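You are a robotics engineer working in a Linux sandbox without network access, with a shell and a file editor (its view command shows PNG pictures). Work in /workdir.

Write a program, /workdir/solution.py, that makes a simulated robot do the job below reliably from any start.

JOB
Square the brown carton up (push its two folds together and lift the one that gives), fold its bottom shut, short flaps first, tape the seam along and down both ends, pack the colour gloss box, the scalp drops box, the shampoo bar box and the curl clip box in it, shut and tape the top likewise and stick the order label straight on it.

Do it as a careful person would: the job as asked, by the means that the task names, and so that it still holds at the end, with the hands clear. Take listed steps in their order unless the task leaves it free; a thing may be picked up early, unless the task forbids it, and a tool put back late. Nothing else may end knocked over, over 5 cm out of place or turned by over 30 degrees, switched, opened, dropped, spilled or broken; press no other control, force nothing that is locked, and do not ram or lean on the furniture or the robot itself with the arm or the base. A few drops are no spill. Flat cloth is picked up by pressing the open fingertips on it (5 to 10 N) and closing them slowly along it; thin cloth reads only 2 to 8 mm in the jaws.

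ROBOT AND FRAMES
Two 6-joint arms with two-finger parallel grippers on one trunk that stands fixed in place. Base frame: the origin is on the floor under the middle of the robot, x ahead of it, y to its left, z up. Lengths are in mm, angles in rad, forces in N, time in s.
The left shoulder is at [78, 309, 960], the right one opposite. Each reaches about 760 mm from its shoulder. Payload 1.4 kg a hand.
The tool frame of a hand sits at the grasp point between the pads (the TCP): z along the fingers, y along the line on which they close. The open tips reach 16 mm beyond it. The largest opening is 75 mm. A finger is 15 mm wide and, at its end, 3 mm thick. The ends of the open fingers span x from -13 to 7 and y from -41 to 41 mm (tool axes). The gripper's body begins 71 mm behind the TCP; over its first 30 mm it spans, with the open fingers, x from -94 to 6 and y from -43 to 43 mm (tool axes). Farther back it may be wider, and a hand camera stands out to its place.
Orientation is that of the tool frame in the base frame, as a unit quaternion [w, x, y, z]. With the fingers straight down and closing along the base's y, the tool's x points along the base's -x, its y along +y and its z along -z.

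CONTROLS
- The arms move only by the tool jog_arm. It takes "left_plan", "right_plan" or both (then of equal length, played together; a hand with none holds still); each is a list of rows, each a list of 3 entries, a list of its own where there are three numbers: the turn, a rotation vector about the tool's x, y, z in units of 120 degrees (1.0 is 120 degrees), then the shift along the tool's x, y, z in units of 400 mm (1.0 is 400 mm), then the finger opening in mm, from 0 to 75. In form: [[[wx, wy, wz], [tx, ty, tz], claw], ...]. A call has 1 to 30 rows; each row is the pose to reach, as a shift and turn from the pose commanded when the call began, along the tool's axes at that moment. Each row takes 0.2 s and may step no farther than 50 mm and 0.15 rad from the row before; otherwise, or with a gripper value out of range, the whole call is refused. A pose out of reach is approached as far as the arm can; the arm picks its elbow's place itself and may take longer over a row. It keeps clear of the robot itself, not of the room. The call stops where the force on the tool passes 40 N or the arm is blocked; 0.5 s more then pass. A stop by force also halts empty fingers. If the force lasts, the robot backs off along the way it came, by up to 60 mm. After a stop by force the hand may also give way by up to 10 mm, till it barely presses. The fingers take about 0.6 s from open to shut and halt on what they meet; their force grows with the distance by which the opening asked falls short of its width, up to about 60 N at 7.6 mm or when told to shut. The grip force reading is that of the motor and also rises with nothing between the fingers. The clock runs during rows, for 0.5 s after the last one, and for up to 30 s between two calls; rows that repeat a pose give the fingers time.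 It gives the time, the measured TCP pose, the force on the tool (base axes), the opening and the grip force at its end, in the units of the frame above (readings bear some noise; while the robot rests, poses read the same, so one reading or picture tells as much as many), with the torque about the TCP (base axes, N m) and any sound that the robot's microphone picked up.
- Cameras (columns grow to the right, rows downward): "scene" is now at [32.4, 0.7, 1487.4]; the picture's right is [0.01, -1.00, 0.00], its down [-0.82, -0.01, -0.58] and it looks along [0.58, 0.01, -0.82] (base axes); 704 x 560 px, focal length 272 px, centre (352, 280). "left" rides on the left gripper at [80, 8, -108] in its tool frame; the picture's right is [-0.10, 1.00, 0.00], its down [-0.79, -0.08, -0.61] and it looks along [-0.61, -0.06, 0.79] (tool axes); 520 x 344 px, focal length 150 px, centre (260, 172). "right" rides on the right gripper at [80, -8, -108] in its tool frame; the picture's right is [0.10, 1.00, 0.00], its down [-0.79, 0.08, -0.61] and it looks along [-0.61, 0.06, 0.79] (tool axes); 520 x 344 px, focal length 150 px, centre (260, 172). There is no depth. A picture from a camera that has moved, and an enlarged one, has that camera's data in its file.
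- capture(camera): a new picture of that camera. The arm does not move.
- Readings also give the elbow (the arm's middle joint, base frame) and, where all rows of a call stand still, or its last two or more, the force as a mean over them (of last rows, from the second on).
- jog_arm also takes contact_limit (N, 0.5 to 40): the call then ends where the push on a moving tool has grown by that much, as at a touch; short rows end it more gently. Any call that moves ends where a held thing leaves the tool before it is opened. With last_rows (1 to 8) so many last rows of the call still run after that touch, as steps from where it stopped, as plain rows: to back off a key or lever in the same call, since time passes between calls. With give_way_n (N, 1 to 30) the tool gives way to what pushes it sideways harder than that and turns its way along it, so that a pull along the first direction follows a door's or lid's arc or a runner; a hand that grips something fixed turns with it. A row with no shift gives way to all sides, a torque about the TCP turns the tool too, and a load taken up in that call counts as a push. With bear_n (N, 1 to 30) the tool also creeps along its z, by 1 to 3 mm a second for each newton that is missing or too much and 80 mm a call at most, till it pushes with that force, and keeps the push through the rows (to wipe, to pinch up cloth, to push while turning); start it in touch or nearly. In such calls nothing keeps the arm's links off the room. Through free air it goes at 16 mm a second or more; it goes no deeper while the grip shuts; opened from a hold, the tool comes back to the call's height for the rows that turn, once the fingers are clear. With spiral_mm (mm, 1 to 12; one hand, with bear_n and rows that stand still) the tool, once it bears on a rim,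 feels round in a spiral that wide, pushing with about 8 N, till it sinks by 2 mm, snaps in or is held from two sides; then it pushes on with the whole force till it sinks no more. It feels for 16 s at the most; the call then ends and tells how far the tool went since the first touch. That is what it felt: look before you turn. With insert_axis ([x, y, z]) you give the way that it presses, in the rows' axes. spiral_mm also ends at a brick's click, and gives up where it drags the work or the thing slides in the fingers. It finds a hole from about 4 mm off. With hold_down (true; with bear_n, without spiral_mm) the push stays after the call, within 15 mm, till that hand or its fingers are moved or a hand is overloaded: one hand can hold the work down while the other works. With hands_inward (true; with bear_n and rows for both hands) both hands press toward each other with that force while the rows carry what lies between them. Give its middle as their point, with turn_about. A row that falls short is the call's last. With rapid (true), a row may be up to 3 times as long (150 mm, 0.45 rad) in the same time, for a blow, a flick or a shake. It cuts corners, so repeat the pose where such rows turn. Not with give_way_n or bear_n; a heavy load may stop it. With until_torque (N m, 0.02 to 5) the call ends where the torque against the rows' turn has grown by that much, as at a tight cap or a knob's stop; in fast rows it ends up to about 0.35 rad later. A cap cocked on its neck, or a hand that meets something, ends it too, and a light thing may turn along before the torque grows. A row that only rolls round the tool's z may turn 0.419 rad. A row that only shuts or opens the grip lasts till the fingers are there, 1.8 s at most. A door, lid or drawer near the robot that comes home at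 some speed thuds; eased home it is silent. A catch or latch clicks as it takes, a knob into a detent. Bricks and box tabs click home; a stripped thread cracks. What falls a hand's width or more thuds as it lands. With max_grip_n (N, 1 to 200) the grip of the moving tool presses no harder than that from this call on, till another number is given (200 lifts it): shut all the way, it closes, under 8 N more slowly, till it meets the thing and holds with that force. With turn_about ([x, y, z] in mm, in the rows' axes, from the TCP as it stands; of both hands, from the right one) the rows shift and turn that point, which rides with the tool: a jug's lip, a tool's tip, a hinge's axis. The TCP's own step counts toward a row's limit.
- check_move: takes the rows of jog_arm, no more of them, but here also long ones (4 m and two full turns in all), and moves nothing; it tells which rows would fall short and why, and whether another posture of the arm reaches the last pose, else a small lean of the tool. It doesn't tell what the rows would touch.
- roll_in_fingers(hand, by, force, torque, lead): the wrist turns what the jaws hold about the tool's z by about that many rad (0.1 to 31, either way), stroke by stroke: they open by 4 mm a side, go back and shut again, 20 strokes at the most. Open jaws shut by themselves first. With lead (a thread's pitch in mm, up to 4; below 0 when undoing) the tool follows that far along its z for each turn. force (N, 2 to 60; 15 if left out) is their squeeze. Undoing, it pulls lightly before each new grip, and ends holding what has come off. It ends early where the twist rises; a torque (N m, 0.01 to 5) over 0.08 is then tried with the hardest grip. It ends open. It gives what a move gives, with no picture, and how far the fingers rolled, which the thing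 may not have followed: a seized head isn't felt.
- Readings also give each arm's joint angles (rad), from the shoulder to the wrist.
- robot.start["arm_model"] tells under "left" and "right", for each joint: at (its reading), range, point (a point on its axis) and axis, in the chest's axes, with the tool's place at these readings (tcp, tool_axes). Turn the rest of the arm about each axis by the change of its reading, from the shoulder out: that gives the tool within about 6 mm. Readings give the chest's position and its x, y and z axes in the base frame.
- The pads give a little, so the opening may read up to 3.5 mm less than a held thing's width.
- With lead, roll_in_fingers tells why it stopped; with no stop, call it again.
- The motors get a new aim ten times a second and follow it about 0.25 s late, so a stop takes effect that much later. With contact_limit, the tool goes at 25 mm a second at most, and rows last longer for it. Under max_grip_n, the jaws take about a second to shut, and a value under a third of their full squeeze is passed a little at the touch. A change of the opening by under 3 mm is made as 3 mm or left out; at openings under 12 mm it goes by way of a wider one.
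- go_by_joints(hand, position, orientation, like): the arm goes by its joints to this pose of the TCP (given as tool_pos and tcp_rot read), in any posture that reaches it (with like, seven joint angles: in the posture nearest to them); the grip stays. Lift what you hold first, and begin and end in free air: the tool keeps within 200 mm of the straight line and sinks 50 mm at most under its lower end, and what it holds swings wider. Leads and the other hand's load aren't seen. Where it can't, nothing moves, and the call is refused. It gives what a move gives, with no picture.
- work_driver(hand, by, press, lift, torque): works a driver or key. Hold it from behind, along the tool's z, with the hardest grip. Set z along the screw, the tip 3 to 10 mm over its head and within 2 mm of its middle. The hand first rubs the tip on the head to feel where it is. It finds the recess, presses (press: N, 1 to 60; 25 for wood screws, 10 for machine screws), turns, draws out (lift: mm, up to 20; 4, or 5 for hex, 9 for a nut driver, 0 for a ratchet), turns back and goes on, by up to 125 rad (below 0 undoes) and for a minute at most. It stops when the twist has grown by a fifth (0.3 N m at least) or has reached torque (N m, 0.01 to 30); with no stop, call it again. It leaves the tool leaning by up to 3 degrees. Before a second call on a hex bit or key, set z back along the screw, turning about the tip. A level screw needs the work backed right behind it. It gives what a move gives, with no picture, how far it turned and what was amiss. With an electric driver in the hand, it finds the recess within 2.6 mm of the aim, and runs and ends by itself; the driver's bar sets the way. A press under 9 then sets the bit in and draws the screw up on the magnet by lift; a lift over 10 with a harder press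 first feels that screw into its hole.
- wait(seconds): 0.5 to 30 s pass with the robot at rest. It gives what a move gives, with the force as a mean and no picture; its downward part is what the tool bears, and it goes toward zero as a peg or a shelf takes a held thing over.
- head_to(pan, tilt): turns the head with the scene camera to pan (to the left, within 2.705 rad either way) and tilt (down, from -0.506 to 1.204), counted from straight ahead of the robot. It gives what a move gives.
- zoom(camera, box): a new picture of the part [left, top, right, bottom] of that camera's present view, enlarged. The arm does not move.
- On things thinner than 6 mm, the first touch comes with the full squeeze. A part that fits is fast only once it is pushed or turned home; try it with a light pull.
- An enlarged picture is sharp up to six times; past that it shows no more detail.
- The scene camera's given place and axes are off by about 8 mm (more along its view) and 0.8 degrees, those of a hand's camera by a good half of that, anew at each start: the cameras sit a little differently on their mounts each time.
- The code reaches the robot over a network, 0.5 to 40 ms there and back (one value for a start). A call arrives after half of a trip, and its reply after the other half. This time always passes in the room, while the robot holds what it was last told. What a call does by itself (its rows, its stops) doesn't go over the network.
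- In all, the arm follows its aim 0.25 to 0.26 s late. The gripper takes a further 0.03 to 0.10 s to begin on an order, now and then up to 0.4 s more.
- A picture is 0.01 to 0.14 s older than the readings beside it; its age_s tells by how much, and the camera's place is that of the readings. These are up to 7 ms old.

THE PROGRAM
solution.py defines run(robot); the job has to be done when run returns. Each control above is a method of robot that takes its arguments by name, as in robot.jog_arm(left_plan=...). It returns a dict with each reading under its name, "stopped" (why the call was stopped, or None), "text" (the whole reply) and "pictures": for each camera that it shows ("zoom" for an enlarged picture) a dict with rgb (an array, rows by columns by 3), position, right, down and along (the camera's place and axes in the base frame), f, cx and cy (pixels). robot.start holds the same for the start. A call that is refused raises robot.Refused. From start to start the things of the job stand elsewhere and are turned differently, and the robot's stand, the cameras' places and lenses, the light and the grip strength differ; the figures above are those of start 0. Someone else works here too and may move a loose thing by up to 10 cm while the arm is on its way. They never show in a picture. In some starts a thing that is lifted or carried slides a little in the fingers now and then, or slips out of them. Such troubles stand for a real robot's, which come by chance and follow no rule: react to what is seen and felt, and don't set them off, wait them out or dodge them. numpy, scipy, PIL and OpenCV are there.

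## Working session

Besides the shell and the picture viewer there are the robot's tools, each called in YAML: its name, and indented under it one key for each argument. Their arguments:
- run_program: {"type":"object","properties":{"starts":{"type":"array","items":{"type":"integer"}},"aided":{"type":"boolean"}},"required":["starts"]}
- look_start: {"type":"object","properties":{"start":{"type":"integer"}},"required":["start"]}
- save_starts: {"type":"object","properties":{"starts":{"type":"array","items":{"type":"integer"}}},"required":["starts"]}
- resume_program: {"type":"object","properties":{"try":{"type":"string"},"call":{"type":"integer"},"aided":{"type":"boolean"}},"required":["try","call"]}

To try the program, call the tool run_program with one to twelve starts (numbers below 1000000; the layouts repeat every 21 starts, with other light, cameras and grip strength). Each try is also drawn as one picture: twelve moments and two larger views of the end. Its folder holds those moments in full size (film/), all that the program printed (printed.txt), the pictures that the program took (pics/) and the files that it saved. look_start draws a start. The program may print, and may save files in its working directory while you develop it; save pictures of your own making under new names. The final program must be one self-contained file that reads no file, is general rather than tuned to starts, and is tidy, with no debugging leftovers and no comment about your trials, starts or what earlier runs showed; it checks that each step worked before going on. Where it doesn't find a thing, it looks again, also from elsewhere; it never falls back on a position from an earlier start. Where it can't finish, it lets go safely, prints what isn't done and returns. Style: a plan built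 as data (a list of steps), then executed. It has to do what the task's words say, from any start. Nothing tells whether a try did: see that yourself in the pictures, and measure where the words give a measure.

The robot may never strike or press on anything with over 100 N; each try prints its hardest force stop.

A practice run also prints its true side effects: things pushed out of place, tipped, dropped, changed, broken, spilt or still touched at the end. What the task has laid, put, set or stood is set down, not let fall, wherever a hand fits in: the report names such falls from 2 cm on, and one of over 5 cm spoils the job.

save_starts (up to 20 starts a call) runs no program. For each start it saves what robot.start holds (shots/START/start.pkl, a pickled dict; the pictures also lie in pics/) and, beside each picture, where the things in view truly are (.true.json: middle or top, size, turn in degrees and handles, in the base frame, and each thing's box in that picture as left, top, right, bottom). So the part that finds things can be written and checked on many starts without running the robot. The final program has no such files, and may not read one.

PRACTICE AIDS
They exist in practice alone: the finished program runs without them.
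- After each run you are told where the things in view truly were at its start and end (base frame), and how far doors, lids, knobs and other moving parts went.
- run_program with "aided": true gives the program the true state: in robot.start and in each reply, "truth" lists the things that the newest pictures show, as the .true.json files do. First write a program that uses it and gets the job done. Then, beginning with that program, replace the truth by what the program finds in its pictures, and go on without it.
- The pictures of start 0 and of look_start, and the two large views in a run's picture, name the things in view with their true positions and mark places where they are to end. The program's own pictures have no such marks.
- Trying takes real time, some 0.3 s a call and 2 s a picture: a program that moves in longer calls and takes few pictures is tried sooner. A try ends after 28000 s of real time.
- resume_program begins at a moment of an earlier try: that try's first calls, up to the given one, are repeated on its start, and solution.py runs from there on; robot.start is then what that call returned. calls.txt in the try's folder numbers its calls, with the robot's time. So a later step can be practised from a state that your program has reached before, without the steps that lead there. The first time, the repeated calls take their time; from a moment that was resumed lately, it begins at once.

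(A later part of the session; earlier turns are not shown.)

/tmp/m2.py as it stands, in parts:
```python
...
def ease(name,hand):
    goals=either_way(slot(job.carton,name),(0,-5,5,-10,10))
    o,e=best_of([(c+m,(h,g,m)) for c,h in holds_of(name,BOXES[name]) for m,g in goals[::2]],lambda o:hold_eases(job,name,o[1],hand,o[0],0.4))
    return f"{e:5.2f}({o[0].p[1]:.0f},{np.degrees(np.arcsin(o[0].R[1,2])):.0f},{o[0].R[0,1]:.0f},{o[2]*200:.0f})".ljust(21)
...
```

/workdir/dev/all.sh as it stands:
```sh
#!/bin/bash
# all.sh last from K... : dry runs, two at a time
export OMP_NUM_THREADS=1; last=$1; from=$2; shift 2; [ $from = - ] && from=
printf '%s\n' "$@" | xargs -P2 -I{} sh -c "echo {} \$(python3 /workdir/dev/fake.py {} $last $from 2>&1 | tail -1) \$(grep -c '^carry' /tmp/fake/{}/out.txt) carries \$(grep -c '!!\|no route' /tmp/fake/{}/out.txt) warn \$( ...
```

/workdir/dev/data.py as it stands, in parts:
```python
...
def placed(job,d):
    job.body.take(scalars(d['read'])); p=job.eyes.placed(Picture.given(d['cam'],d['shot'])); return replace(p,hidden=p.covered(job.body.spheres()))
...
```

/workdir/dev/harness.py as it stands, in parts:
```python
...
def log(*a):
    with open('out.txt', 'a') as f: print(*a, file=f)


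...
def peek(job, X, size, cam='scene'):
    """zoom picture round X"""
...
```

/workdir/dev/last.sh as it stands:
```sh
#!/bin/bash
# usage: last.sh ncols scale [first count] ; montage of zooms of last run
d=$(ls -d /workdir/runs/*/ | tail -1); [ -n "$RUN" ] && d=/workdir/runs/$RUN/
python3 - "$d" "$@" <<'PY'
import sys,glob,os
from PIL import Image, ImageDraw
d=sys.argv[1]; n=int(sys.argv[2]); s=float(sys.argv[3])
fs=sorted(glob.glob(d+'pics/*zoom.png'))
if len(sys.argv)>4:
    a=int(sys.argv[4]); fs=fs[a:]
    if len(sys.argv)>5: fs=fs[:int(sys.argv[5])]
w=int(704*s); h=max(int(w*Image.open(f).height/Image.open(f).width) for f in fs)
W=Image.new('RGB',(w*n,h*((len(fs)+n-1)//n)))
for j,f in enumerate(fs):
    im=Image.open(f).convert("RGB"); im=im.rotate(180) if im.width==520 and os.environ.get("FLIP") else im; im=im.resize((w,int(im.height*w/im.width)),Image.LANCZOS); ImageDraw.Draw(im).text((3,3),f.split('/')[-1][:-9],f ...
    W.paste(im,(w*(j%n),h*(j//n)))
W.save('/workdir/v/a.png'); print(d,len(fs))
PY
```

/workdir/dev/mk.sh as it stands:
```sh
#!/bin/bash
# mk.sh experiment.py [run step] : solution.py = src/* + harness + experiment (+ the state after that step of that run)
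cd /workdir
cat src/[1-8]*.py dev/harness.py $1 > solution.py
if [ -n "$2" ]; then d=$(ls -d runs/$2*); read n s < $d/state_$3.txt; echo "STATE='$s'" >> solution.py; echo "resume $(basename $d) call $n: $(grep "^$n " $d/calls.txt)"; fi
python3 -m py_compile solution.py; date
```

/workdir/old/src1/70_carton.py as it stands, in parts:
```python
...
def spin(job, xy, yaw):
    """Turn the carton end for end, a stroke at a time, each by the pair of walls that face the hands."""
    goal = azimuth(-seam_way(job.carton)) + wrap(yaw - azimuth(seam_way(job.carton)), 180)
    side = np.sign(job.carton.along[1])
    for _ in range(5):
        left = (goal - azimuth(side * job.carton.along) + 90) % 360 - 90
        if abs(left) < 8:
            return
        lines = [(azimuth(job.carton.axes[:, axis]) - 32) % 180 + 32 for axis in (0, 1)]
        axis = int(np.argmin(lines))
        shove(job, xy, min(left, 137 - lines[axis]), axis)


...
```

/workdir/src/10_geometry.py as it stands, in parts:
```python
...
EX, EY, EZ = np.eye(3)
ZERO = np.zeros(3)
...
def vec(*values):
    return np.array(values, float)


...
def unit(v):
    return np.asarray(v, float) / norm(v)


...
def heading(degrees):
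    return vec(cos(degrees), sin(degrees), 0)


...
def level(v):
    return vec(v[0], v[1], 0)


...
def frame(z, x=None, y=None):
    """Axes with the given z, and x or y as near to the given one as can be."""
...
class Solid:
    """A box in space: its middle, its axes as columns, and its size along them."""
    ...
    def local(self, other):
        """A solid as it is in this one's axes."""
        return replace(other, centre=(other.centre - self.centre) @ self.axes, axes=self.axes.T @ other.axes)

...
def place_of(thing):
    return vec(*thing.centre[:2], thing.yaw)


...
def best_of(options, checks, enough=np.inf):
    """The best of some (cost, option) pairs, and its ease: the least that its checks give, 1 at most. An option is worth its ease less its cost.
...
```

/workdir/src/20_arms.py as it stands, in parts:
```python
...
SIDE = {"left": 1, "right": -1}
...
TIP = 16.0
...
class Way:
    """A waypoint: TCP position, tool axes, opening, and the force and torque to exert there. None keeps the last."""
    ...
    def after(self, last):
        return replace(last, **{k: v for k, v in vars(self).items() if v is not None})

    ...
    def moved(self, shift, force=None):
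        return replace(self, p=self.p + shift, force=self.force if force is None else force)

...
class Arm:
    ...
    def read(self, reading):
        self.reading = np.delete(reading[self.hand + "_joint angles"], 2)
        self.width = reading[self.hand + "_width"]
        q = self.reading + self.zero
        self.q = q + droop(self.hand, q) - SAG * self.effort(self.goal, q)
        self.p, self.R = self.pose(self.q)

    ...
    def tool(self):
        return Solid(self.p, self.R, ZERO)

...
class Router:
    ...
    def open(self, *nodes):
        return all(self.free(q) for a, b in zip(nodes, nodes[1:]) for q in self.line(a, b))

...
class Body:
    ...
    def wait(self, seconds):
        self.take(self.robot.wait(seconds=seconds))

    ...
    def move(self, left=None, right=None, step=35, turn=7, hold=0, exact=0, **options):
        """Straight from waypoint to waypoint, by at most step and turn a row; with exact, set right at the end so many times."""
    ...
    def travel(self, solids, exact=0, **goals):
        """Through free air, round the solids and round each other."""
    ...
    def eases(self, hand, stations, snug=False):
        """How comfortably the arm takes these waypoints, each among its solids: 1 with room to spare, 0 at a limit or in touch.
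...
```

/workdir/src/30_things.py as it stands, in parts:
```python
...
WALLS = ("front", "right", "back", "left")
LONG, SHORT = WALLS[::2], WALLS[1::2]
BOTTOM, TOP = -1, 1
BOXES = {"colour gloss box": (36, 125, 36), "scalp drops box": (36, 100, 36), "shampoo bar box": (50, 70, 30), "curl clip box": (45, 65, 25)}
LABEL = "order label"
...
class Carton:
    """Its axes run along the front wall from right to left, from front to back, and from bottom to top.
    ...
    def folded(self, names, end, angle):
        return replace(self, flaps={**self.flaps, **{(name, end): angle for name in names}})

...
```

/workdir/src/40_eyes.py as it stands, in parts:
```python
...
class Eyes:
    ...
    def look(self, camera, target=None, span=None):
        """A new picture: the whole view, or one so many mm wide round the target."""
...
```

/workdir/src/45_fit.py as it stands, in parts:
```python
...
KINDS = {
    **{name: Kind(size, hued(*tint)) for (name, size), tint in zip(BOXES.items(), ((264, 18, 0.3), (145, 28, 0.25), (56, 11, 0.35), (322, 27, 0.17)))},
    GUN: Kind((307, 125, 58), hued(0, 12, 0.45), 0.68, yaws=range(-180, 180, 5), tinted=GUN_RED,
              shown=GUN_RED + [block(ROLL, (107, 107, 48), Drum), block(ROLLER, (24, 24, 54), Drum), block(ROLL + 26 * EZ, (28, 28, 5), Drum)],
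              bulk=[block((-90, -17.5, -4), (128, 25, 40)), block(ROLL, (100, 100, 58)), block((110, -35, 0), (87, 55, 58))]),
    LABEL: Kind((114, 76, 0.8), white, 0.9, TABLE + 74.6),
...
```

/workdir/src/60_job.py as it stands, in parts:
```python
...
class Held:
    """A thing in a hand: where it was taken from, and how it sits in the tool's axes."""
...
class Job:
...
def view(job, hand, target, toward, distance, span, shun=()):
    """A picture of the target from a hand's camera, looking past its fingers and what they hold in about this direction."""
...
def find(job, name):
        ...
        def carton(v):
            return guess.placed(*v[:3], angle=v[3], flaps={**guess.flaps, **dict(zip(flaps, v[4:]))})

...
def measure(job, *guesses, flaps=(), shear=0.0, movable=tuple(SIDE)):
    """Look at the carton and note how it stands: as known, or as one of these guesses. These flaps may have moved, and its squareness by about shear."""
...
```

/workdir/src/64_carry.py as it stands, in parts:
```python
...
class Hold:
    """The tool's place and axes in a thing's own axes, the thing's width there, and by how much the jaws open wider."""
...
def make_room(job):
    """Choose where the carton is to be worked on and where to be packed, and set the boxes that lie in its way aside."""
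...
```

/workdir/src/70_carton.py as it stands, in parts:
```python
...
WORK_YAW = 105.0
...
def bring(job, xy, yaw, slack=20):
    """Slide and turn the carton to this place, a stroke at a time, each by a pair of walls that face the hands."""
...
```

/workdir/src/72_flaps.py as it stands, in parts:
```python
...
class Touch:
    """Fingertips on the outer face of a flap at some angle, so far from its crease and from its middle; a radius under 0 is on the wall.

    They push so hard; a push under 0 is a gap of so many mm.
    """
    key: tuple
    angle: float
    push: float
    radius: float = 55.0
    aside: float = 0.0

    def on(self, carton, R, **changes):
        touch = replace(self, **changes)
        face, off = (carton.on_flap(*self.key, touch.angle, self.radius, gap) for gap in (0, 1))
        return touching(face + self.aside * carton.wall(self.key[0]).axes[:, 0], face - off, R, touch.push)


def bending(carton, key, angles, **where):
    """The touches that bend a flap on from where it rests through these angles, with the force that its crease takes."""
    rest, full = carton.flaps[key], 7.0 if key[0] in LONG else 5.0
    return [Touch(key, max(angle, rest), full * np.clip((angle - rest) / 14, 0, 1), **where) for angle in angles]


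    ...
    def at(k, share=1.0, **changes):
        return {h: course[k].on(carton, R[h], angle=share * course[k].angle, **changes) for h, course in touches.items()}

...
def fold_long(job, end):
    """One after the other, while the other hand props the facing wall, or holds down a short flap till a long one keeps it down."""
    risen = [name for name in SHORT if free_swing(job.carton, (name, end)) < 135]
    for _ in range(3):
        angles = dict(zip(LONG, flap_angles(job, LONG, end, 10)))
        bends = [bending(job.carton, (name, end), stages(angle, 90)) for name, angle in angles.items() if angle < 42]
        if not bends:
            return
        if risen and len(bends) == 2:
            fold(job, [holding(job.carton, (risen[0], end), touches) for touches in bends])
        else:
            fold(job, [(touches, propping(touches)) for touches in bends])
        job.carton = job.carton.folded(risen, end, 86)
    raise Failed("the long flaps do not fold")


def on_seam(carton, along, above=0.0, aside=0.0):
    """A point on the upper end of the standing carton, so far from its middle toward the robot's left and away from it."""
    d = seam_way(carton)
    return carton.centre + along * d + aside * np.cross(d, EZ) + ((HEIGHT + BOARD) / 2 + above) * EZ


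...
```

```bash
cd /workdir && cat src/45_fit.py src/62_survey.py
```

```text
# ---------------------------------------------------------------- finding things in pictures

def ramp(value, low, high):
    return np.clip((value - low) / (high - low), 0, 1).astype(np.float32)


def hued(hue, spread, vivid):
    """Tells for each pixel, from 0 to 1, how well it has this hue and at least this saturation."""
    def tint(picture):
        h, s, v = picture.hsv
        return ramp(np.abs(wrap(h - hue)), spread + 4, spread - 4) * ramp(s, 0.6 * vivid, vivid) * ramp(v, 0.1, 0.2)
    return tint


def cardboard(picture):
    """Board is yellower and lighter than the other browns in view."""
    h, s, v = picture.hsv
    brown = hued(31, 19, 0.25)(picture) * ramp(s, 0.75, 0.65)
    shade = h + 12 * np.log(v + 0.02)
    middle = np.percentile(shade[brown > 0.5], (20, 97)).mean() if (brown > 0.5).any() else 0
    return brown * ramp(shade, middle - 5, middle + 5)


def white(picture):
    h, s, v = picture.hsv
    return ramp(s, 0.25, 0.15) * ramp(v, 0.45, 0.6)


def round_about(place, reach):
    return np.column_stack([place[:2] - reach, place[:2] + reach])


def spots(picture, tint, parts, area, yaws):
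    """Places on the table (x, y, yaw), the best first, where these parts, given about the origin,
    would cover what has this tint and leave bare what is round them."""
    height = np.mean([part.centre[2] for part in parts])
    eye = picture.p - vec(*np.mean(area, 1), 0)
    radius = max(np.linalg.norm(part.corners() - height * EZ, axis=1).max() for part in parts) * 1.4
    cell = max(3.0, radius / 60)
    half = int(radius / cell) + 6
    grid = np.stack(np.meshgrid(*(np.arange(low - half * cell, high + half * cell, cell) for low, high in area), [height], indexing="ij"), -1)[:, :, 0]
    pixels = picture.pixels(grid)
    plan = sample(tint(picture) * ~picture.hidden, pixels) * ((pixels >= 0) & (pixels < picture.size)).all(-1)
    rays = 3 * np.stack(np.meshgrid(*[cell * np.arange(-half, half + 1)] * 2, [height], indexing="ij"), -1).reshape(-1, 3) - 2 * eye
    matches = []
    for yaw in yaws:
        inside = np.any([part.hides(eye @ rot(EZ, yaw), rays @ rot(EZ, yaw)) for part in parts], 0).reshape(2 * half + 1, -1)
        ring = ndimage.binary_dilation(inside, iterations=5) & ~inside
        matches.append(cv2.filter2D(plan, -1, inside / inside.sum() - ring / ring.sum())[half:-half, half:-half])
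    match, turn, grid = np.max(matches, 0), np.argmax(matches, 0), grid[half:-half, half:-half, :2]
    enough, places = max(0.6 * match.max(), 0.12), []
    while match.max() >= enough and len(places) < 6:
        best = np.unravel_index(match.argmax(), match.shape)
        places.append(vec(*grid[best], yaws[turn[best]]))
        match[np.linalg.norm(grid - grid[best], axis=-1) < 80] = 0
    return places


def edge_marks(picture, solids, others, spacing):
    """Pieces of the solids' edges that are open to the camera: each one's solid, its middle in that solid's axes and in space, and its run."""
    marks = []
    for k, solid in enumerate(solids):
        for a, b in solid.edges(picture.p):
            count = int(norm(b - a) / spacing + 0.7)
            middles = [a + (i + 0.5) / count * (b - a) for i in range(count)]
            marks += [(k, *middle, *solid.at(*middle), *(solid.axes @ (b - a) / count)) for middle in middles]
    marks = np.array(marks).reshape(-1, 10)
    marks = marks[(picture.depth(marks[:, 4:7]) > 40) & ~np.any([solid.hides(picture.p, marks[:, 4:7]) for solid in solids + others], 0)]
    return marks[:, 0].astype(int), *np.split(marks[:, 1:], 3, axis=1)


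def edge_like(contrast):
    return contrast**2 / (contrast**2 + 0.08**2)


def edge_maps(picture):
    """For twelve directions, by how much more each pixel looks like an edge that runs so than like one across it."""
    (by_row, by_column), blur = np.gradient(picture.tones, axis=(0, 1)), max(picture.f / 140, 2)
    maps = np.array([edge_like(2 * np.linalg.norm(by_row * cos(a) - by_column * sin(a), axis=2)) for a in range(0, 180, 15)], np.float32)
    maps = np.array([cv2.GaussianBlur(cv2.dilate(plane, np.ones((int(blur) | 1,) * 2)), (0, 0), blur / 2) for plane in maps - np.roll(maps, 6, axis=0)])
    return np.pad(((maps - 0.12) * ~picture.hidden)[:, 1:-1, 1:-1], ((0, 0), (1, 1), (1, 1)))


def sweep(picture, maps, solids, others, middle, reach, twists):
    """The shift (x, y) of up to reach and the twist about middle with which the solids' edges best lie on the picture's."""
    _, _, points, runs = edge_marks(picture, solids, others, 16)
    shifts, found = np.array(grid((-reach, reach + 1, 6), (-reach, reach + 1, 6), (0, 1))), []
    for twist in twists:
        at, run = middle + (points - middle) @ rot(EZ, twist).T, runs @ rot(EZ, twist).T
        ways = np.arctan2(*(picture.pixels(at + run) - picture.pixels(at)).T[::-1]) * 12 / np.pi
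        column, row = np.clip(picture.pixels(shifts[:, None] + at) + 0.5, 0, picture.size - 1).astype(int).T
        scores = maps[ways.round().astype(int)[:, None] % 12, row, column].sum(0)
        found.append((scores.max(), vec(*shifts[scores.argmax(), :2], twist)))
    return max(found, key=lambda pair: pair[0])[1]


class Tracing:
    """The edges of some solids that a picture should show, and how much like an edge it looks across each, within so many mm."""

    def __init__(self, picture, solids, others, tint, reach):
        self.picture = picture
        scale = picture.f / max(picture.depth(np.mean([solid.centre for solid in solids], 0)), 80)
        owner, local, points, runs = edge_marks(picture, solids, others, max(4.0, 6 / scale))
        at, run = picture.pixels(points), picture.pixels(points + runs / 2) - picture.pixels(points - runs / 2)
        length = np.linalg.norm(run, axis=1)
        column, row = np.clip(at, 0, picture.size - 1).astype(int).T
        shown = (length > 1.5) & ((at > 3) & (at < picture.size - 4)).all(1) & ~picture.hidden[row, column]
        self.owner, self.local, self.at, self.run = owner[shown], local[shown], at[shown], run[shown]
        self.normal = (run[shown] / length[shown, None]) @ [(0, 1), (-1, 0)]
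        self.span = int(reach * scale) + 3
        self.profiles = self.across(solids, tint, max(0.6, scale * reach / 12)) if shown.any() else np.zeros((0, 2 * self.span + 1))

    def points(self, solids):
        centres, axes = (np.array([getattr(solid, k) for solid in solids])[self.owner] for k in ("centre", "axes"))
        return centres + np.einsum("nij,nj->ni", axes, self.local)

    def across(self, solids, tint, blur):
        picture = self.picture
        lines = self.at[:, None] + np.arange(-self.span - 1, self.span + 2)[:, None] * self.normal[:, None]

        def read(image):
            return np.mean([sample(image, lines + f * self.run[:, None]) for f in (-0.6, -0.3, 0, 0.3, 0.6)], 0)

        tones = read(picture.tones)
        contrast = np.linalg.norm(tones[:, 2:] - tones[:, :-2], axis=2)
        profiles = edge_like(contrast) * (0.6 + 0.4 * contrast / ndimage.maximum_filter1d(contrast + 1e-6, 7, axis=1))
        if tint is not None:
            beside = [picture.beyond(self.at + side * 2 * self.normal) for side in (1, -1)]
            inward = np.subtract(*(np.any([solid.hides(picture.p, rays) for solid in solids], 0).astype(float) for rays in beside))
            step = ndimage.gaussian_filter1d(read(tint(picture))[:, 1:-1], 1.5 * blur + 0.5, axis=1, order=1) * 2.5 * (1.5 * blur + 0.5)
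            profiles = profiles + inward[:, None] * step
        return ndimage.gaussian_filter1d(profiles, blur, axis=1)

    def offsets(self, solids):
        """How far, in pixels, the edges of these solids lie from the marked ones."""
        return ((self.picture.pixels(self.points(solids)) - self.at) * self.normal).sum(1)

    def scores(self, offsets):
        place = np.clip(offsets + self.span, 0, 2 * self.span - 1e-6)
        low, rows = place.astype(int), np.arange(len(self.owner))
        return self.profiles[rows, low] * (1 - place + low) + self.profiles[rows, low + 1] * (place - low)


def fit(shape, guess, doubt, pictures, others=(), tint=None, reaches=(30, 10, 4)):
    """The values, within some of their doubt of the guess, for which the edges of shape's solids lie on edges in the pictures.

    It also gives how well they then do, about 0.2 where there is nothing and over 0.5 where the thing is.
    """
    rng, x, doubt = np.random.default_rng(0), np.zeros(len(guess)), vec(*doubt)
    for reach in reaches:
        tracings = [Tracing(picture, shape(guess + x * doubt), list(others), tint, reach) for picture in pictures]
        nudged = [shape(guess + (x + 0.01 * step) * doubt) for step in np.eye(len(x))]
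        slopes = [np.array([tracing.offsets(solids) / 0.01 for solids in nudged]) for tracing in tracings]
        spread = np.minimum(1.5, 0.6 / (np.hstack([np.abs(slope) / tracing.span for slope, tracing in zip(slopes, tracings)]).max(1, initial=1e-6)))
        best = np.zeros(len(x))
        for size in np.geomspace(1, 0.04, 22):
            trials = best + size * spread * rng.normal(size=(160, len(x))) * (rng.random((160, len(x))) < rng.random((160, 1))**2 + 1 / len(x))
            trials[0] = best
            score = sum(tracing.scores(trials @ slope).sum(1) for slope, tracing in zip(slopes, tracings))
            best = trials[np.argmax(score - 0.5 * ((x + trials)**2).sum(1))]
        x = x + best
    scores = np.concatenate([tracing.scores(best @ slope) for slope, tracing in zip(slopes, tracings)])
    return guess + x * doubt, float(scores.sum() / (len(scores) + 10))


def block(centre, size, kind=Solid, axes=np.eye(3)):
    return kind(vec(*centre), axes, vec(*size))


@dataclass
class Kind:
    """What a thing looks like, and how well its edges must fit for it to count as seen.

    Its parts are given in its own axes: those that show, those that have its tint, and those that take room.
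    """
    size: tuple
    tint: callable = None
    sure: float = 0.8
    foot: float = TABLE
    yaws: range = range(-90, 90, 5)
    shown: list = None
    tinted: list = None
    bulk: list = None

    def __post_init__(self):
        self.shown = self.shown or [block(ZERO, self.size)]
        self.tinted, self.bulk = self.tinted or self.shown, self.bulk or self.shown

    def at(self, x, y, yaw, rise=0.0):
        return standing(x, y, self.foot + rise, yaw, self.size)

    def parts(self, place):
        return [self.at(*place).bears(part) for part in self.shown]

    def guesses(self, area, picture):
        """Places in the area where it may be; each is tried again by itself, as the camera sees it from there."""
        parts = [self.at(0, 0, 0).bears(part) for part in self.tinted]
        return [again for place in spots(picture, self.tint, parts, area, self.yaws)
                for again in spots(picture, self.tint, parts, round_about(place, 30), self.yaws)[:1]]

    def confirm(self, place, pictures, others):
        """Its place (x, y, yaw, and if given its rise) near this one, as the pictures show it; None if it is not there."""
        place, score = fit(self.parts, place, (6, 6, 3, 4)[:len(place)], pictures, others, self.tint, (14, 7, 3))
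        log('   confirm', place, round(score, 2))
        return place if score > self.sure else None

    def seek(self, area, pictures, others):
        """Its place in this area of the first picture; None if it is not there."""
        reach, guesses = np.clip(max(self.size) / 6, 20, 60), self.guesses(area, pictures[0])
        for starts in (guesses, [place + vec(0, 0, turn * self.yaws.step) for place in guesses[:2] for turn in (-12, -6, 6, 12, 18)]):
            rough = [fit(self.parts, place, (reach / 2, reach / 2, 2 * self.yaws.step), pictures[:1] + pictures[1::3], others, self.tint, (reach, reach / 3, 6))
                     for place in starts]
            found = self.confirm(max(rough, key=lambda pair: pair[1])[0], pictures, others) if rough else None
            if found is not None:
                return found
        return None


FLAT = Carton(ZERO, np.column_stack([EY, EZ, EX]), 2.0)
FLAT_KIND = Kind((LENGTH, WIDTH, 0), cardboard, 0.5, 0.0, range(45, 136, 5), FLAT.placed(0, 0, 0).solids())
GUN_RED = [block((-90, -17.5, -1), (128, 25, 22)), block(ROLL + 24 * EZ, (75, 75, 1), Drum)]
EASEL = block((-29, 0, 0), (2, 420, 297), axes=rot(EY, 27))
KINDS = {
    **{name: Kind(size, hued(*tint)) for (name, size), tint in zip(BOXES.items(), ((264, 18, 0.3), (145, 28, 0.25), (56, 11, 0.35), (322, 27, 0.17)))},
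    GUN: Kind((307, 125, 58), hued(0, 12, 0.45), 0.68, yaws=range(-180, 180, 5), tinted=GUN_RED,
              shown=GUN_RED + [block(ROLL, (107, 107, 48), Drum), block(ROLLER, (24, 24, 54), Drum), block(ROLL + 26 * EZ, (28, 28, 5), Drum)],
              bulk=[block((-90, -17.5, -4), (128, 25, 40)), block(ROLL, (100, 100, 58)), block((110, -35, 0), (87, 55, 58))]),
    LABEL: Kind((114, 76, 0.8), white, 0.9, TABLE + 74.6),
    "label feeder": Kind((118, 120, 75)),
    "leaflet": Kind((193, 420, 265), white, 0.8, yaws=range(-30, 31, 3), shown=[EASEL], tinted=[block((-45, 0, -125), (110, 430, 2))],
                    bulk=[replace(EASEL, size=vec(8, 420, 297)), block((67, 0, 0), (60, 420, 265))]),
    "table": Kind((700, 1200, 25), hued(27, 13, 0.38), 0.45, TABLE - 25, range(-2, 3))}


def kind_for(name, thing):
    """A box looks as its present size has it, whichever face it lies on."""
    return Kind(tuple(thing.size), KINDS[name].tint) if name in BOXES else KINDS[name]


# ---------------------------------------------------------------- the first look round

# Joint angles that show the table from many sides and tell each joint's error from the others', well above what lies there.
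POSTURES = {
    "left": [(-0.17, 1.2, 0.63, 1.24, 0.41, 0.94), (0.65, 0.6, 0.86, 1.3, 1.88, 1.24), (1.05, 0.82, 0.94, 1.23, 2.56, 1.65),
             (0.08, 0.31, 2.66, -1.27, 0.78, 1.67), (0.52, -0.03, 2.76, -1.2, 1.46, 1.48), (-0.1, 0.48, 2.34, -1.15, 0.32, -1.11),
             (0.19, 0.12, 2.8, -1.2, 0.72, -1.73), (1.13, 0.95, 1.13, 1.23, 2.78, -0.91), (1.05, 0.77, 1.2, 1.23, 2.18, -0.58),
             (0.29, 0.54, 1.44, 1.2, 1.06, -1.67)],
    "right": [(-0.62, 0.75, 1.43, 1.29, 0.66, 0.88), (-0.55, 0.41, 2.07, 1.02, 0.35, 1.37), (0.73, 0.9, 0.85, 1.14, 2.18, 0.29),
              (0.76, 0.84, 0.61, 0.91, 2.85, 1.85), (-0.04, 0.09, 2.51, -1.25, 0.61, 1.37), (0.81, -0.22, 2.81, -1.15, 2.08, 0.88),
              (0.24, -0.02, 2.81, -1.29, 2.4, -0.73), (1.11, 0.28, 2.61, -0.99, 2.8, -1.69), (0.72, 0.55, 1.76, 1.19, 2.91, -1.71),
              (0.11, 0.36, 1.23, 1.32, 1.51, -1.21)]}
IN_FRONT = ((250, 850), (-500, 450))
UNSEEN = TRUNK + [standing(800, 0, 0, 0, (1150, 2000, 835)), standing(800, -250, 0, 0, (440, 700, 1030))]


def look_round(job):
    """Take pictures from the head and from both hands, and learn the robot's own errors from them."""
    body, eyes = job.body, job.eyes

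    def shot(picture):
        arm = body.arms.get(picture.camera)
        return picture, arm and arm.reading, landmarks(picture)

    body.travel(UNSEEN, **PARKED)
    eyes.turn_head(-0.15, 0.95)
    shots = [shot(eyes.look("scene", vec(*spot), 620)) for spot in ((720, -230, 860), (560, 100, 770), (500, -420, 760))]
    for hand, postures in POSTURES.items():
        for q in postures:
            body.travel(UNSEEN, **{hand: Way(*body.arms[hand].pose(q))})
            shots.append(shot(eyes.look(hand)))
        body.travel(UNSEEN, **{hand: PARKED[hand]})
    return calibrate(eyes, shots)


def set_level(job, pictures):
    """The pictures do not tell how high the robot stands, but the height at which the things on the table then show does."""
    rises = []
    for kind in (FLAT_KIND, *(KINDS[name] for name in BOXES)):
        for place in kind.guesses(IN_FRONT, pictures[0])[:1]:
            place, score = fit(kind.parts, np.r_[place, 0], (8, 8, 5, 8), pictures, [], kind.tint, (30, 10, 4))
            rises += [place[3]] * (score > kind.sure)
    if len(rises) < 2:
        raise Failed("the things of the job are not to be seen")
    log('rises', np.array(rises))
    drop = np.median(rises) * EZ
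    job.eyes.correct({**job.eyes.mounts, "scene": (job.eyes.mounts["scene"][0] - drop @ job.eyes.whole["scene"].R, job.eyes.mounts["scene"][1])},
                     {hand: (arm.zero, arm.shift - drop) for hand, arm in job.body.arms.items()})
    return [replace(picture, p=picture.p - drop) for picture in pictures]


def survey(job):
    pictures = look_round(job)
    pictures = set_level(job, [job.eyes.look("scene")] + pictures)

    def seek(name, kind, area):
        place = kind.seek(area, pictures, [])
        if place is None:
            raise Failed(f"the {name} is not to be seen")
        return place

    def note(name, area):
        job.things[name] = KINDS[name].at(*seek(name, KINDS[name], area))

    note("table", ((500, 850), (-420, 50)))
    (near, far), (right, left) = job.top()
    note("leaflet", ((near + 300, far - 70), (right + 200, left - 200)))
    for name in (LABEL, GUN, *BOXES):
        note(name, job.top())
    job.carton = job.carton.placed(*seek("carton", FLAT_KIND, job.top(40)))
    job.things["label feeder"] = KINDS["label feeder"].at(*job.things[LABEL].at(26, 0, 0)[:2], job.things[LABEL].yaw)
```

```bash
cd /workdir && cat > dev/x22.py <<'E'
def looking(job):
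    job.body.wait(0.5); measure(job)
    lf=job.things['leaflet']
    peek(job, lf.at(-70,-105,-85), 230)
    peek(job, lf.at(-70,105,-85), 230)
    peek(job, job.things[LABEL].centre, 200)
    lab=job.things[LABEL]
    view(job,'left',lab.at(-45,0,0), lab.axes@vec(0.8,-0.5,-0.15), 200, 150)
    view(job,'left',lab.at(-45,0,0), lab.axes@vec(0.2,-1,-0.1), 200, 150)
    log(job.body.robot.truth)
STEPS=[('tape3',tape,TOP),('look',looking)]
E
dev/mk.sh dev/x22.py 079_start12 tape3; tail -3 runs/079_start12/calls.txt
```

```text
resume 079_start12 call 982: 982 1918.7 s zoom
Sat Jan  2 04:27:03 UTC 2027
1105 2151.0 s jog_arm
1106 2151.8 s go_by_joints
1107 2152.5 s go_by_joints
```

resume_program:
  try: "079_start12"
  call: 1107
  aided: true

```text
start 12: the program ran to its end; ended at 2166 s after 15 calls; force stops 0; side effects: po gun on the floor; picture: runs/081_start12/film.png
truly, at the start (base frame, mm): brown carton middle [440.0, -145.0, 742.0], turned -90.0 degrees; colour gloss box middle [359.0, 245.0, 758.0], turned 14.0 degrees; brown carton inside top [398.0, -145.0, 818.0], turned -90.0 degrees; scalp drops box middle [491.0, 96.0, 758.0], turned 84.0 degrees; shampoo bar box middle [310.0, 81.0, 755.0], turned -53.0 degrees; curl clip box middle [533.0, 201.0, 752.0], turned -28.0 degrees; order label middle [590.0, 80.0, 815.0], turned -90.0 degrees; brown carton left bottom flap middle [358.0, -110.0, 748.0], turned to 0.0 degrees (shut 90.0, open 0.0); brown carton front bottom flap middle [354.0, -145.0, 742.0], turned to 0.0 degrees (shut 90.0, open 0.0); brown carton left wall middle [440.0, -110.0, 748.0], turned to 2.0 degrees (shut 90.0, open 0.0); brown carton back bottom flap middle [354.0, -295.0, 751.0], turned to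 0.0 degrees (shut 90.0, open 0.0); brown carton left top flap middle [522.0, -110.0, 748.0], turned to 0.0 degrees (shut 90.0, open 0.0); brown carton front top flap middle [526.0, -145.0, 742.0], turned to 0.0 degrees (shut 90.0, open 0.0); brown carton back wall middle [440.0, -295.0, 751.0], turned to 178.0 degrees (shut 90.0, open 0.0); brown carton back top flap middle [526.0, -295.0, 751.0], turned to 0.0 degrees (shut 90.0, open 0.0); label feeder middle [616.0, 80.0, 777.0], turned -90.0 degrees
truly, at the end (base frame, mm): brown carton middle [502.0, -125.0, 790.0], turned -75.0 degrees; order label middle [590.0, 80.0, 815.0], turned -90.0 degrees; label feeder middle [616.0, 80.0, 777.0], turned -90.0 degrees; brown carton left wall middle [400.0, -38.0, 790.0], turned to 88.6 degrees (shut 90.0, open 0.0); brown carton left top flap middle [410.0, -75.0, 834.0], turned to 90.0 degrees (shut 90.0, open 0.0); brown carton front top flap middle [465.0, -135.0, 838.0], turned to 90.3 degrees (shut 90.0, open 0.0); brown carton back top flap middle [391.0, -158.0, 838.0], turned to 90.2 degrees (shut 90.0, open 0.0)
truly, parts that move: brown carton left bottom flap turns from 90 (shut) to 0 (open) degrees: 0 at the start, 0 to 0 on the way, 0 at the end; brown carton front bottom flap turns from 90 (shut) to 0 (open) degrees: 0 at the start, 0 to 0 on the way, 0 at the end; brown carton left wall turns from 90 (shut) to 0 (open) degrees: 2 at the start, 2 to 88.6 on the way, 88.6 at the end; brown carton back bottom flap turns from 90 (shut) to 0 (open) degrees: 0 at the start, 0 to 90.1 on the way, 90 at the end; brown carton left top flap turns from 90 (shut) to 0 (open) degrees: 0 at the start, 0 to 105.1 on the way, 90 at the end; brown carton front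 top flap turns from 90 (shut) to 0 (open) degrees: 0 at the start, 0 to 90.4 on the way, 90.3 at the end; brown carton back wall turns from 90 (shut) to 0 (open) degrees: 178 at the start, 91.4 to 178 on the way, 91.4 at the end; brown carton back top flap turns from 90 (shut) to 0 (open) degrees: 0 at the start, -0.3 to 90.4 on the way, 90.2 at the end
```

View /workdir/runs/081_start12/film.png

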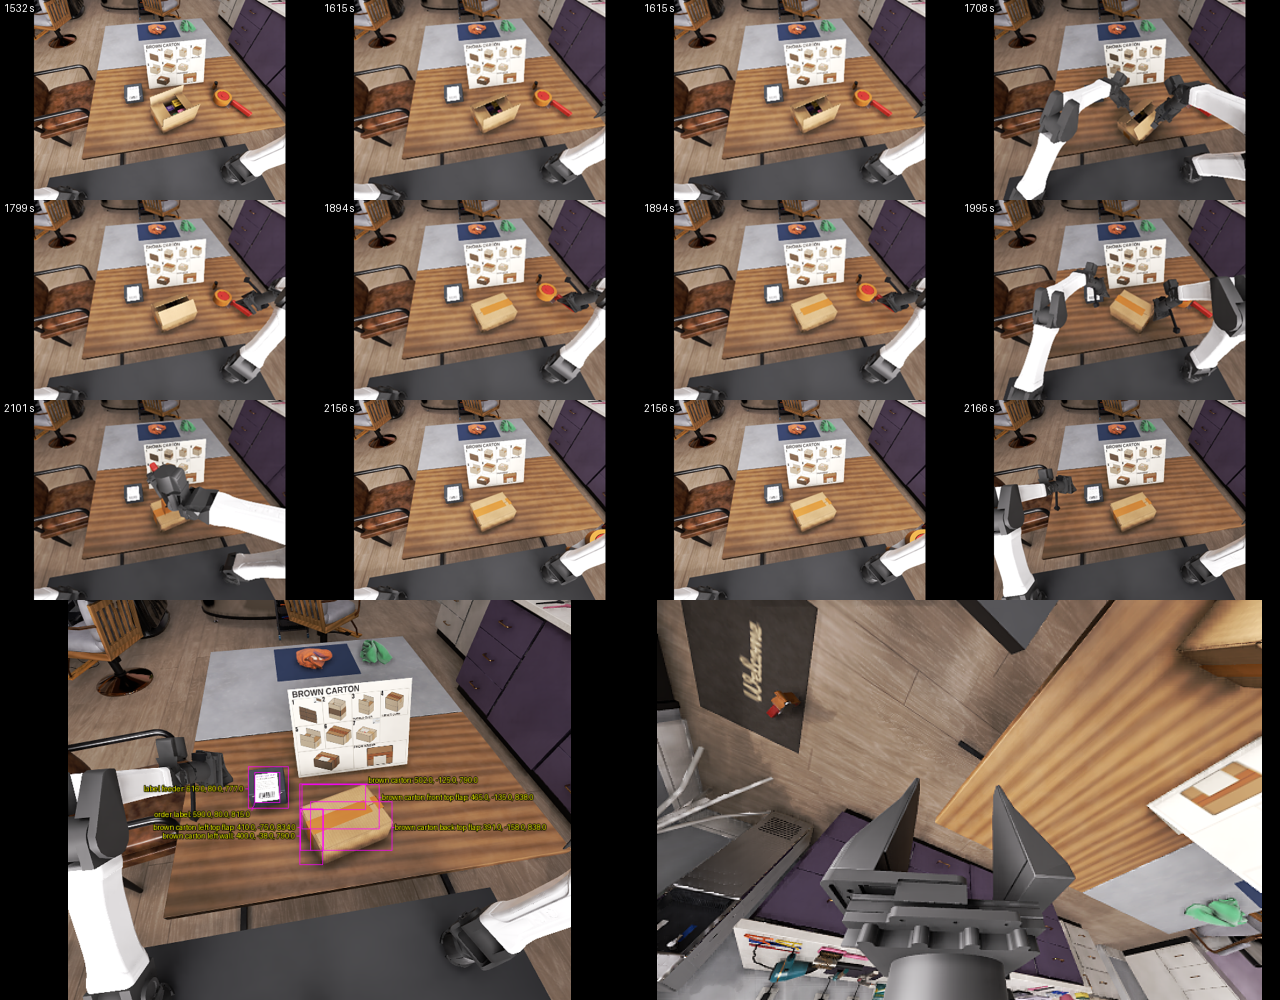

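```bash
cd /workdir && cut -c1-200 runs/081_start12/out.txt | head -12; dev/last.sh 3 0.6 -5 5; sed -n '1068,1076p' runs/081_start12/calls.txt; sed -n '1068,1076p' runs/079_start12/calls.txt
```

```text
cwd /workdir/runs/081_start12 ['arm_model', 'chest axes', 'chest position', 'head pan, tilt', 'left_elbow', 'left_force', 'left_grasp_force', 'left_joint angles', 'left_tcp_rot', 'left_tool_pos', 'lef
  seen #984 [ 423.8 -145.7  789.8] psi=-75.6 ang=88.5 fb=90 ft=90 rb=90 rt=90 bb=90 bt=90 lb=90 lt=90 s=[0.46, 0.46] moved=[4.1 4.8] 0.1
  TRUE  #984 [ 575.2 -101.8  789.6] psi=-73.9 ang=88.5  up=[0.3 0.1] n=2
  TEXT 989 heard: thud
  ??  #989 l e=[-290.6  355.1  184.7] p=[201.5 572.5 995.8] q=[-1.0, 0.25, 1.49, 1.3, 1.62, -0.03] dq=[ 70.   17.9  24.8 -71.5  11.4  31. ] cmd=[ 70.4  18.8  25.2 -72.4  12.4  31.6] apart=575 trunk=17
  ??  #989 r e=[-14.   18.6  19.4] p=[ 156.  -541.4 1019.4] q=[-1.19, 0.19, 1.48, 1.54, 1.61, -0.02] dq=[ 0.8  0.7  2.7 -7.5 -2.4 -6.2] cmd=[ 0.6 -1.3  3.3 -6.4 -1.  -5.6] apart=575 trunk=172
[{'name': 'brown carton', 'centre': [502.0, -125.0, 790.0], 'size': [220.0, 96.0, 4.0], 'yaw': -75.0, 'tilt': 90, 'foot_top_z': [742.0, 838.0]}, {'name': 'order label', 'centre': [590.0, 80.0, 815.0],
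== look done #997 t=2165.9 cpu=1.9
/workdir/runs/081_start12/ 5
1068 2094.8 s go_by_joints
1069 2098.3 s jog_arm
1070 2100.7 s jog_arm
1071 2107.4 s jog_arm
1072 2111.9 s jog_arm
1073 2112.8 s go_by_joints
1074 2114.2 s jog_arm
1075 2119.0 s jog_arm
1076 2119.7 s go_by_joints
1068 2094.8 s go_by_joints
1069 2098.3 s jog_arm
1070 2100.7 s jog_arm
1071 2107.4 s jog_arm
1072 2110.8 s jog_arm
1073 2111.5 s go_by_joints
1074 2112.9 s jog_arm
1075 2117.7 s jog_arm
1076 2118.4 s go_by_joints
```

View /workdir/v/a.png

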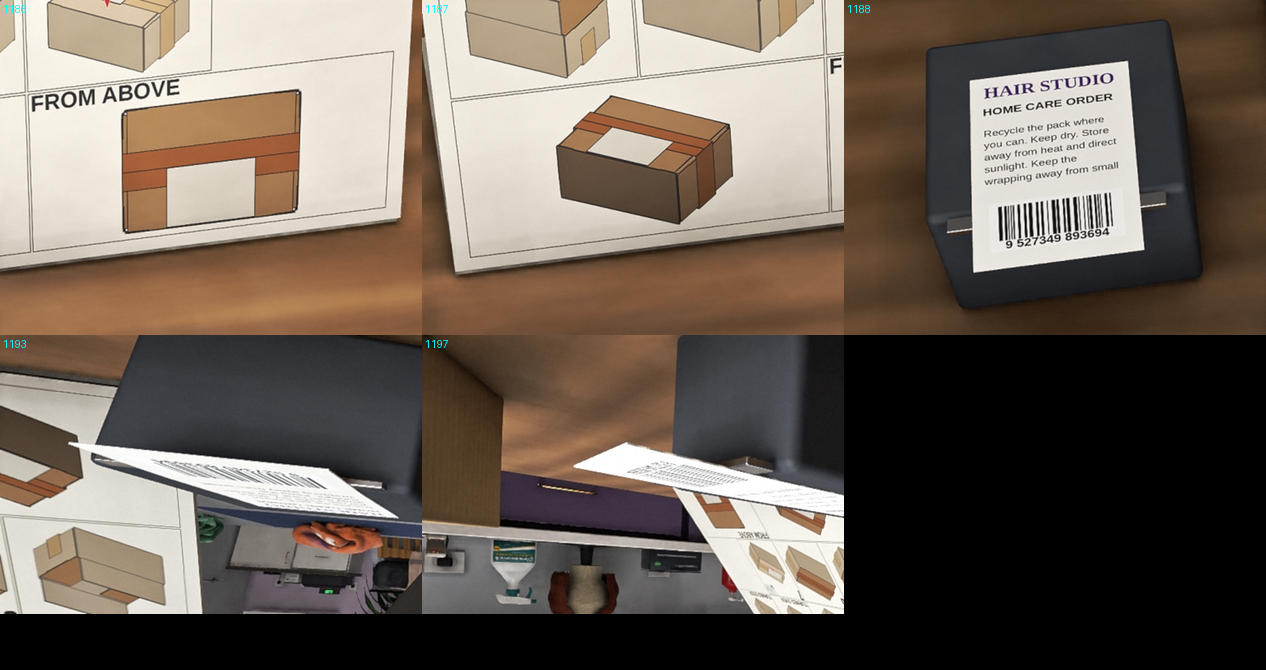

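```bash
cd /workdir && python3 - <<'E'
p='src/72_flaps.py'; s=open(p).read()
s=s.replace('''def bending(carton, key, angles, **where):
    """The touches that bend a flap on from where it rests through these angles, with the force that its crease takes."""
    rest, full = carton.flaps[key], 7.0 if key[0] in LONG else 5.0
    return [Touch(key, max(angle, rest), full * np.clip((angle - rest) / 14, 0, 1), **where) for angle in angles]
''','''def bending(carton, key, angles):
    """The touches that bend a flap on from where it rests through these angles, with the force that its crease takes.

    They begin well down the flap, since the fingers run ahead when the crease gives.
    """
    rest, full = carton.flaps[key], 6.5 if key[0] in LONG else 5.0
    return [Touch(key, max(angle, rest), full * np.clip((angle - rest) / 14, 0, 1), np.interp(angle, (50, 120), (46, 55))) for angle in angles]
''')
s=s.replace('''    radius: float = 55.0
''','''    radius: float
''')
s=s.replace('''    for _ in range(3):
        angles = dict(zip(LONG''','''    for _ in range(5):
        angles = dict(zip(LONG''')
open(p,'w').write(s)
E
cat > src/78_label.py <<'E'


# ---------------------------------------------------------------- labelling

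def label_holds():
    """The ways to take the label by a corner that stands off the feeder, with the hand level and slantwise to it; each with its cost."""
    holds = []
    for side, slant, up in product((1, -1), (30, 40, 50, 60), (1, -1)):
        R = frame(heading(-side * slant), y=up * EZ)
        holds.append((abs(slant - 50) / 200, Hold(vec(-44, 25 * side, 0) - R @ vec(-3, 0, TIP), R, 0, 26)))
    return holds


def label_place(carton, way, side):
    """The label along the seam, on the long flap to this side of it, running this way."""
    x = way * unit(level(carton.along))
    return Solid(on_seam(carton, 0, 0.5) + 36 * side * np.cross(EZ, x), frame(EZ, x=x), vec(*KINDS[LABEL].size))


def plan_labelling(job):
    """The hand and its hold, where the carton is to stand, and the label's place on it; and the ease."""
    label, start, around = job.things[LABEL], job.carton, job.solids("carton", LABEL)
    options = []
    for hand, (cost, hold), twist, way in product(SIDE, label_holds(), (0, 20, 40, 60), (1, -1)):
        there = start.placed(*(job.work_spot if twist else start.centre[:2]), start.yaw + twist)
        options.append((cost + twist / 300, (hand, hold, there, label_place(there, way, np.sign(hold.p[1])))))

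    def checks(option):
        hand, hold, there, goal = option
        solids, pick = around + there.solids(), hold.on(label)
        yield from job.body.eases(hand, [(way, solids) for way in (pick, pick.moved(-45 * pick.R[:, 2]), hold.on(goal, 0).moved(12 * EZ))], True)

    return best_of(options, checks)
E
cat > dev/x22.py <<'E'
def planning(job):
    (hand, hold, there, goal), ease = plan_labelling(job)
    log('LABEL', hand, hold.p, hold.R[:,2].round(2).tolist(), hold.R[:,0].round(2).tolist(), 'label', place_of(job.things[LABEL]), 'carton', place_of(there), 'goal', place_of(goal), round(ease,2))
def shortcut(job):
    make_room.__globals__['set_aside']=lambda job,name: job.things.pop(name)
    make_room.__globals__['find']=lambda job,name: None
    for n in BOXES: job.things[n]=job.things[n].moved(vec(0,5000,0))
    make_room(job)
    c=Carton(ZERO,np.eye(3))
    job.carton=c.folded(WALLS,TOP,90).folded(WALLS,BOTTOM,90).placed(*job.work_spot,WORK_YAW)
STEPS=[('survey',survey),('short',shortcut),('plan',planning)]
E
dev/mk.sh dev/x22.py; dev/all.sh - - $(seq 0 20) >/dev/null; for k in $(seq 0 20); do echo $k $(grep "LABEL\|Error" /tmp/fake/$k/out.txt); done
```

```text
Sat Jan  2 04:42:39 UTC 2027
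0 LABEL left [-54.6 37.4 0. ] [0.5, -0.87, 0.0] [-0.87, -0.5, 0.0] label [734.9 89.1 12.4] carton [ 480.1 -150. 145. ] goal [ 500.8 -120.5 -35. ] 0.8
1 LABEL left [-54.6 37.4 0. ] [0.5, -0.87, 0.0] [-0.87, -0.5, 0.0] label [637.4 176.9 6.2] carton [ 418.3 -150. 145. ] goal [ 439. -120.5 -35. ] 0.28
2 LABEL left [-54.6 37.4 0. ] [0.5, -0.87, 0.0] [-0.87, -0.5, 0.0] label [607.5 120. 4.4] carton [ 417.6 -150. 145. ] goal [ 438.2 -120.5 -35. ] 0.11
3 LABEL left [-54.6 37.4 0. ] [0.5, -0.87, 0.0] [-0.87, -0.5, 0.0] label [668.4 136.5 -8.1] carton [ 426.8 -150. 145. ] goal [ 447.5 -120.5 -35. ] 0.48
4 LABEL left [-54.6 37.4 0. ] [0.5, -0.87, 0.0] [-0.87, -0.5, 0.0] label [577.9 134.7 9. ] carton [ 418.7 -150. 145. ] goal [ 439.3 -120.5 -35. ] -0.57
5 LABEL left [-54.6 37.4 0. ] [0.5, -0.87, 0.0] [-0.87, -0.5, 0.0] label [677.9 30. 0.1] carton [ 424.7 -150. 145. ] goal [ 445.3 -120.5 -35. ] 0.77
6 LABEL left [-59.4 30.4 0. ] [0.87, -0.5, 0.0] [-0.5, -0.87, 0.0] label [701.5 74.9 -32.5] carton [ 425.8 -150. 125. ] goal [ 455.3 -129.4 -55. ] 0.61
7 LABEL left [-58.2 33. 0. ] [0.77, -0.64, 0.0] [-0.64, -0.77, 0.0] label [621.8 126.8 -19.8] carton [ 420.7 -150. 125. ] goal [ 450.2 -129.4 -55. ] 0.84
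8 LABEL left [-58.2 33. 0. ] [0.77, -0.64, 0.0] [-0.64, -0.77, 0.0] label [709.4 129.5 -10.6] carton [ 436.4 -150. 125. ] goal [ 465.9 -129.4 -55. ] 0.84
9 LABEL left [-54.6 37.4 0. ] [0.5, -0.87, 0.0] [-0.87, -0.5, 0.0] label [676.3 80.2 -0.9] carton [ 426.1 -150. 145. ] goal [ 446.8 -120.5 -35. ] 0.84
10 LABEL left [-54.6 37.4 0. ] [0.5, -0.87, 0.0] [-0.87, -0.5, 0.0] label [599.3 -15.8 5.4] carton [ 406.4 -160. 145. ] goal [ 427.1 -130.5 -35. ] 0.14
11 LABEL left [-54.6 37.4 0. ] [0.5, -0.87, 0.0] [-0.87, -0.5, 0.0] label [579.6 31. 0.2] carton [ 418.2 -150. 145. ] goal [ 438.8 -120.5 -35. ] -0.27
12 LABEL left [-54.6 37.4 0. ] [0.5, -0.87, 0.0] [-0.87, -0.5, 0.0] label [586.4 82.4 0.1] carton [ 420. -150. 145.] goal [ 440.7 -120.5 -35. ] 0.49
13 LABEL left [-54.6 37.4 0. ] [0.5, -0.87, 0.0] [-0.87, -0.5, 0.0] label [591.3 39.9 -2.6] carton [ 420. -150. 145.] goal [ 440.6 -120.5 -35. ] -0.0
14 LABEL left [-58.2 33. 0. ] [0.77, -0.64, 0.0] [-0.64, -0.77, 0.0] label [706.4 126.2 -4.2] carton [ 427.6 -150. 125. ] goal [ 457.1 -129.4 -55. ] 0.84
15 LABEL left [-56.4 35.6 0. ] [0.87, -0.5, 0.0] [0.5, 0.87, 0.0] label [656.5 55.6 21.4] carton [ 419.7 -150. 105. ] goal [ 454.5 -140.7 -75. ] 0.23
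16 LABEL left [-54.6 37.4 0. ] [0.5, -0.87, 0.0] [-0.87, -0.5, 0.0] label [663.5 37.1 -5. ] carton [ 419.1 -150. 145. ] goal [ 439.8 -120.5 -35. ] 0.49
17 LABEL left [-56.6 35.3 0. ] [0.64, -0.77, 0.0] [-0.77, -0.64, 0.0] label [617.3 175.3 -8.8] carton [ 418.8 -150. 145. ] goal [ 439.4 -120.5 -35. ] 0.49
18 LABEL left [-58.2 33. 0. ] [0.77, -0.64, 0.0] [-0.64, -0.77, 0.0] label [703.3 62.5 -8.5] carton [ 432.4 -150. 125. ] goal [ 461.8 -129.4 -55. ] 0.84
19 LABEL left [-54.6 37.4 0. ] [0.5, -0.87, 0.0] [-0.87, -0.5, 0.0] label [609.7 68.9 10.9] carton [ 419.3 -150. 145. ] goal [ 439.9 -120.5 -35. ] -0.29
20 LABEL left [-54.6 37.4 0. ] [0.5, -0.87, 0.0] [-0.87, -0.5, 0.0] label [692.8 104.5 5.6] carton [ 429.8 -150. 145. ] goal [ 450.4 -120.5 -35. ] 0.69
```

```bash
cd /workdir && cat > dev/x22.py <<'E'
def lab(job, tag):
    peek(job, job.body.left.tip+vec(30,0,0), 260)
    log('  LAB', tag, [ (t['centre'],t['yaw'],t['tilt'],t['size'],t['foot_top_z']) for t in job.body.robot.truth if t['name']==LABEL], 'tip', job.body.left.tip, 'w', job.body.left.width)
def trying(job):
    body=job.body
    measure(job); find(job,LABEL)
    (hand, hold, there, goal), ease = plan_labelling(job)
    bring(job, there.centre[:2], there.yaw, 30)
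    (hand, hold, there, goal), ease = plan_labelling(job)
    log('LABEL', hand, hold.p, hold.R[:,2].round(2).tolist(), hold.R[:,0].round(2).tolist(), 'label', place_of(job.things[LABEL]), 'carton', place_of(there), 'goal', place_of(goal), round(ease,2))
    arm=body.arms[hand]; label=job.things[LABEL]; pick=hold.on(label)
    job.travel(exact=2, **{hand: pick.moved(-45*pick.R[:,2])})
    job.eyes.look(hand, label.at(-40,0,0), 170)
    body.move(**{hand: pick}, step=10, exact=2, tag='round')
    job.eyes.look(hand, label.at(-40,0,0), 170); lab(job,'round')
    body.move(**{hand: Way(grip=0.0)}, hold=6, tag='shut')
    job.eyes.look(hand, label.at(-40,0,0), 170); lab(job,'shut')
    job.held = Held(LABEL, hand, label, arm.tool.local(label)); del job.things[LABEL]
    body.move(**{hand: pick.moved(label.axes@vec(-25,0,25)).after(pick).after(pick)}|{hand: replace(pick.moved(label.axes@vec(-20,0,25)),grip=0.0)}, step=4, hold=1, tag='peel')
    job.eyes.look(hand, label.at(-20,0,25), 200); lab(job,'peel')
    body.move(**{hand: replace(pick.moved(label.axes@vec(-60,0,70)),grip=0.0)}, step=8, hold=1, tag='lift')
    job.eyes.look(hand, label.at(-60,0,60), 200); lab(job,'lift')
    job.goal=goal
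STEPS=[('tape3',tape,TOP),('try',trying)]
E
dev/mk.sh dev/x22.py 079_start12 tape3
```

```text
resume 079_start12 call 982: 982 1918.7 s zoom
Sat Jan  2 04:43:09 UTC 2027
```

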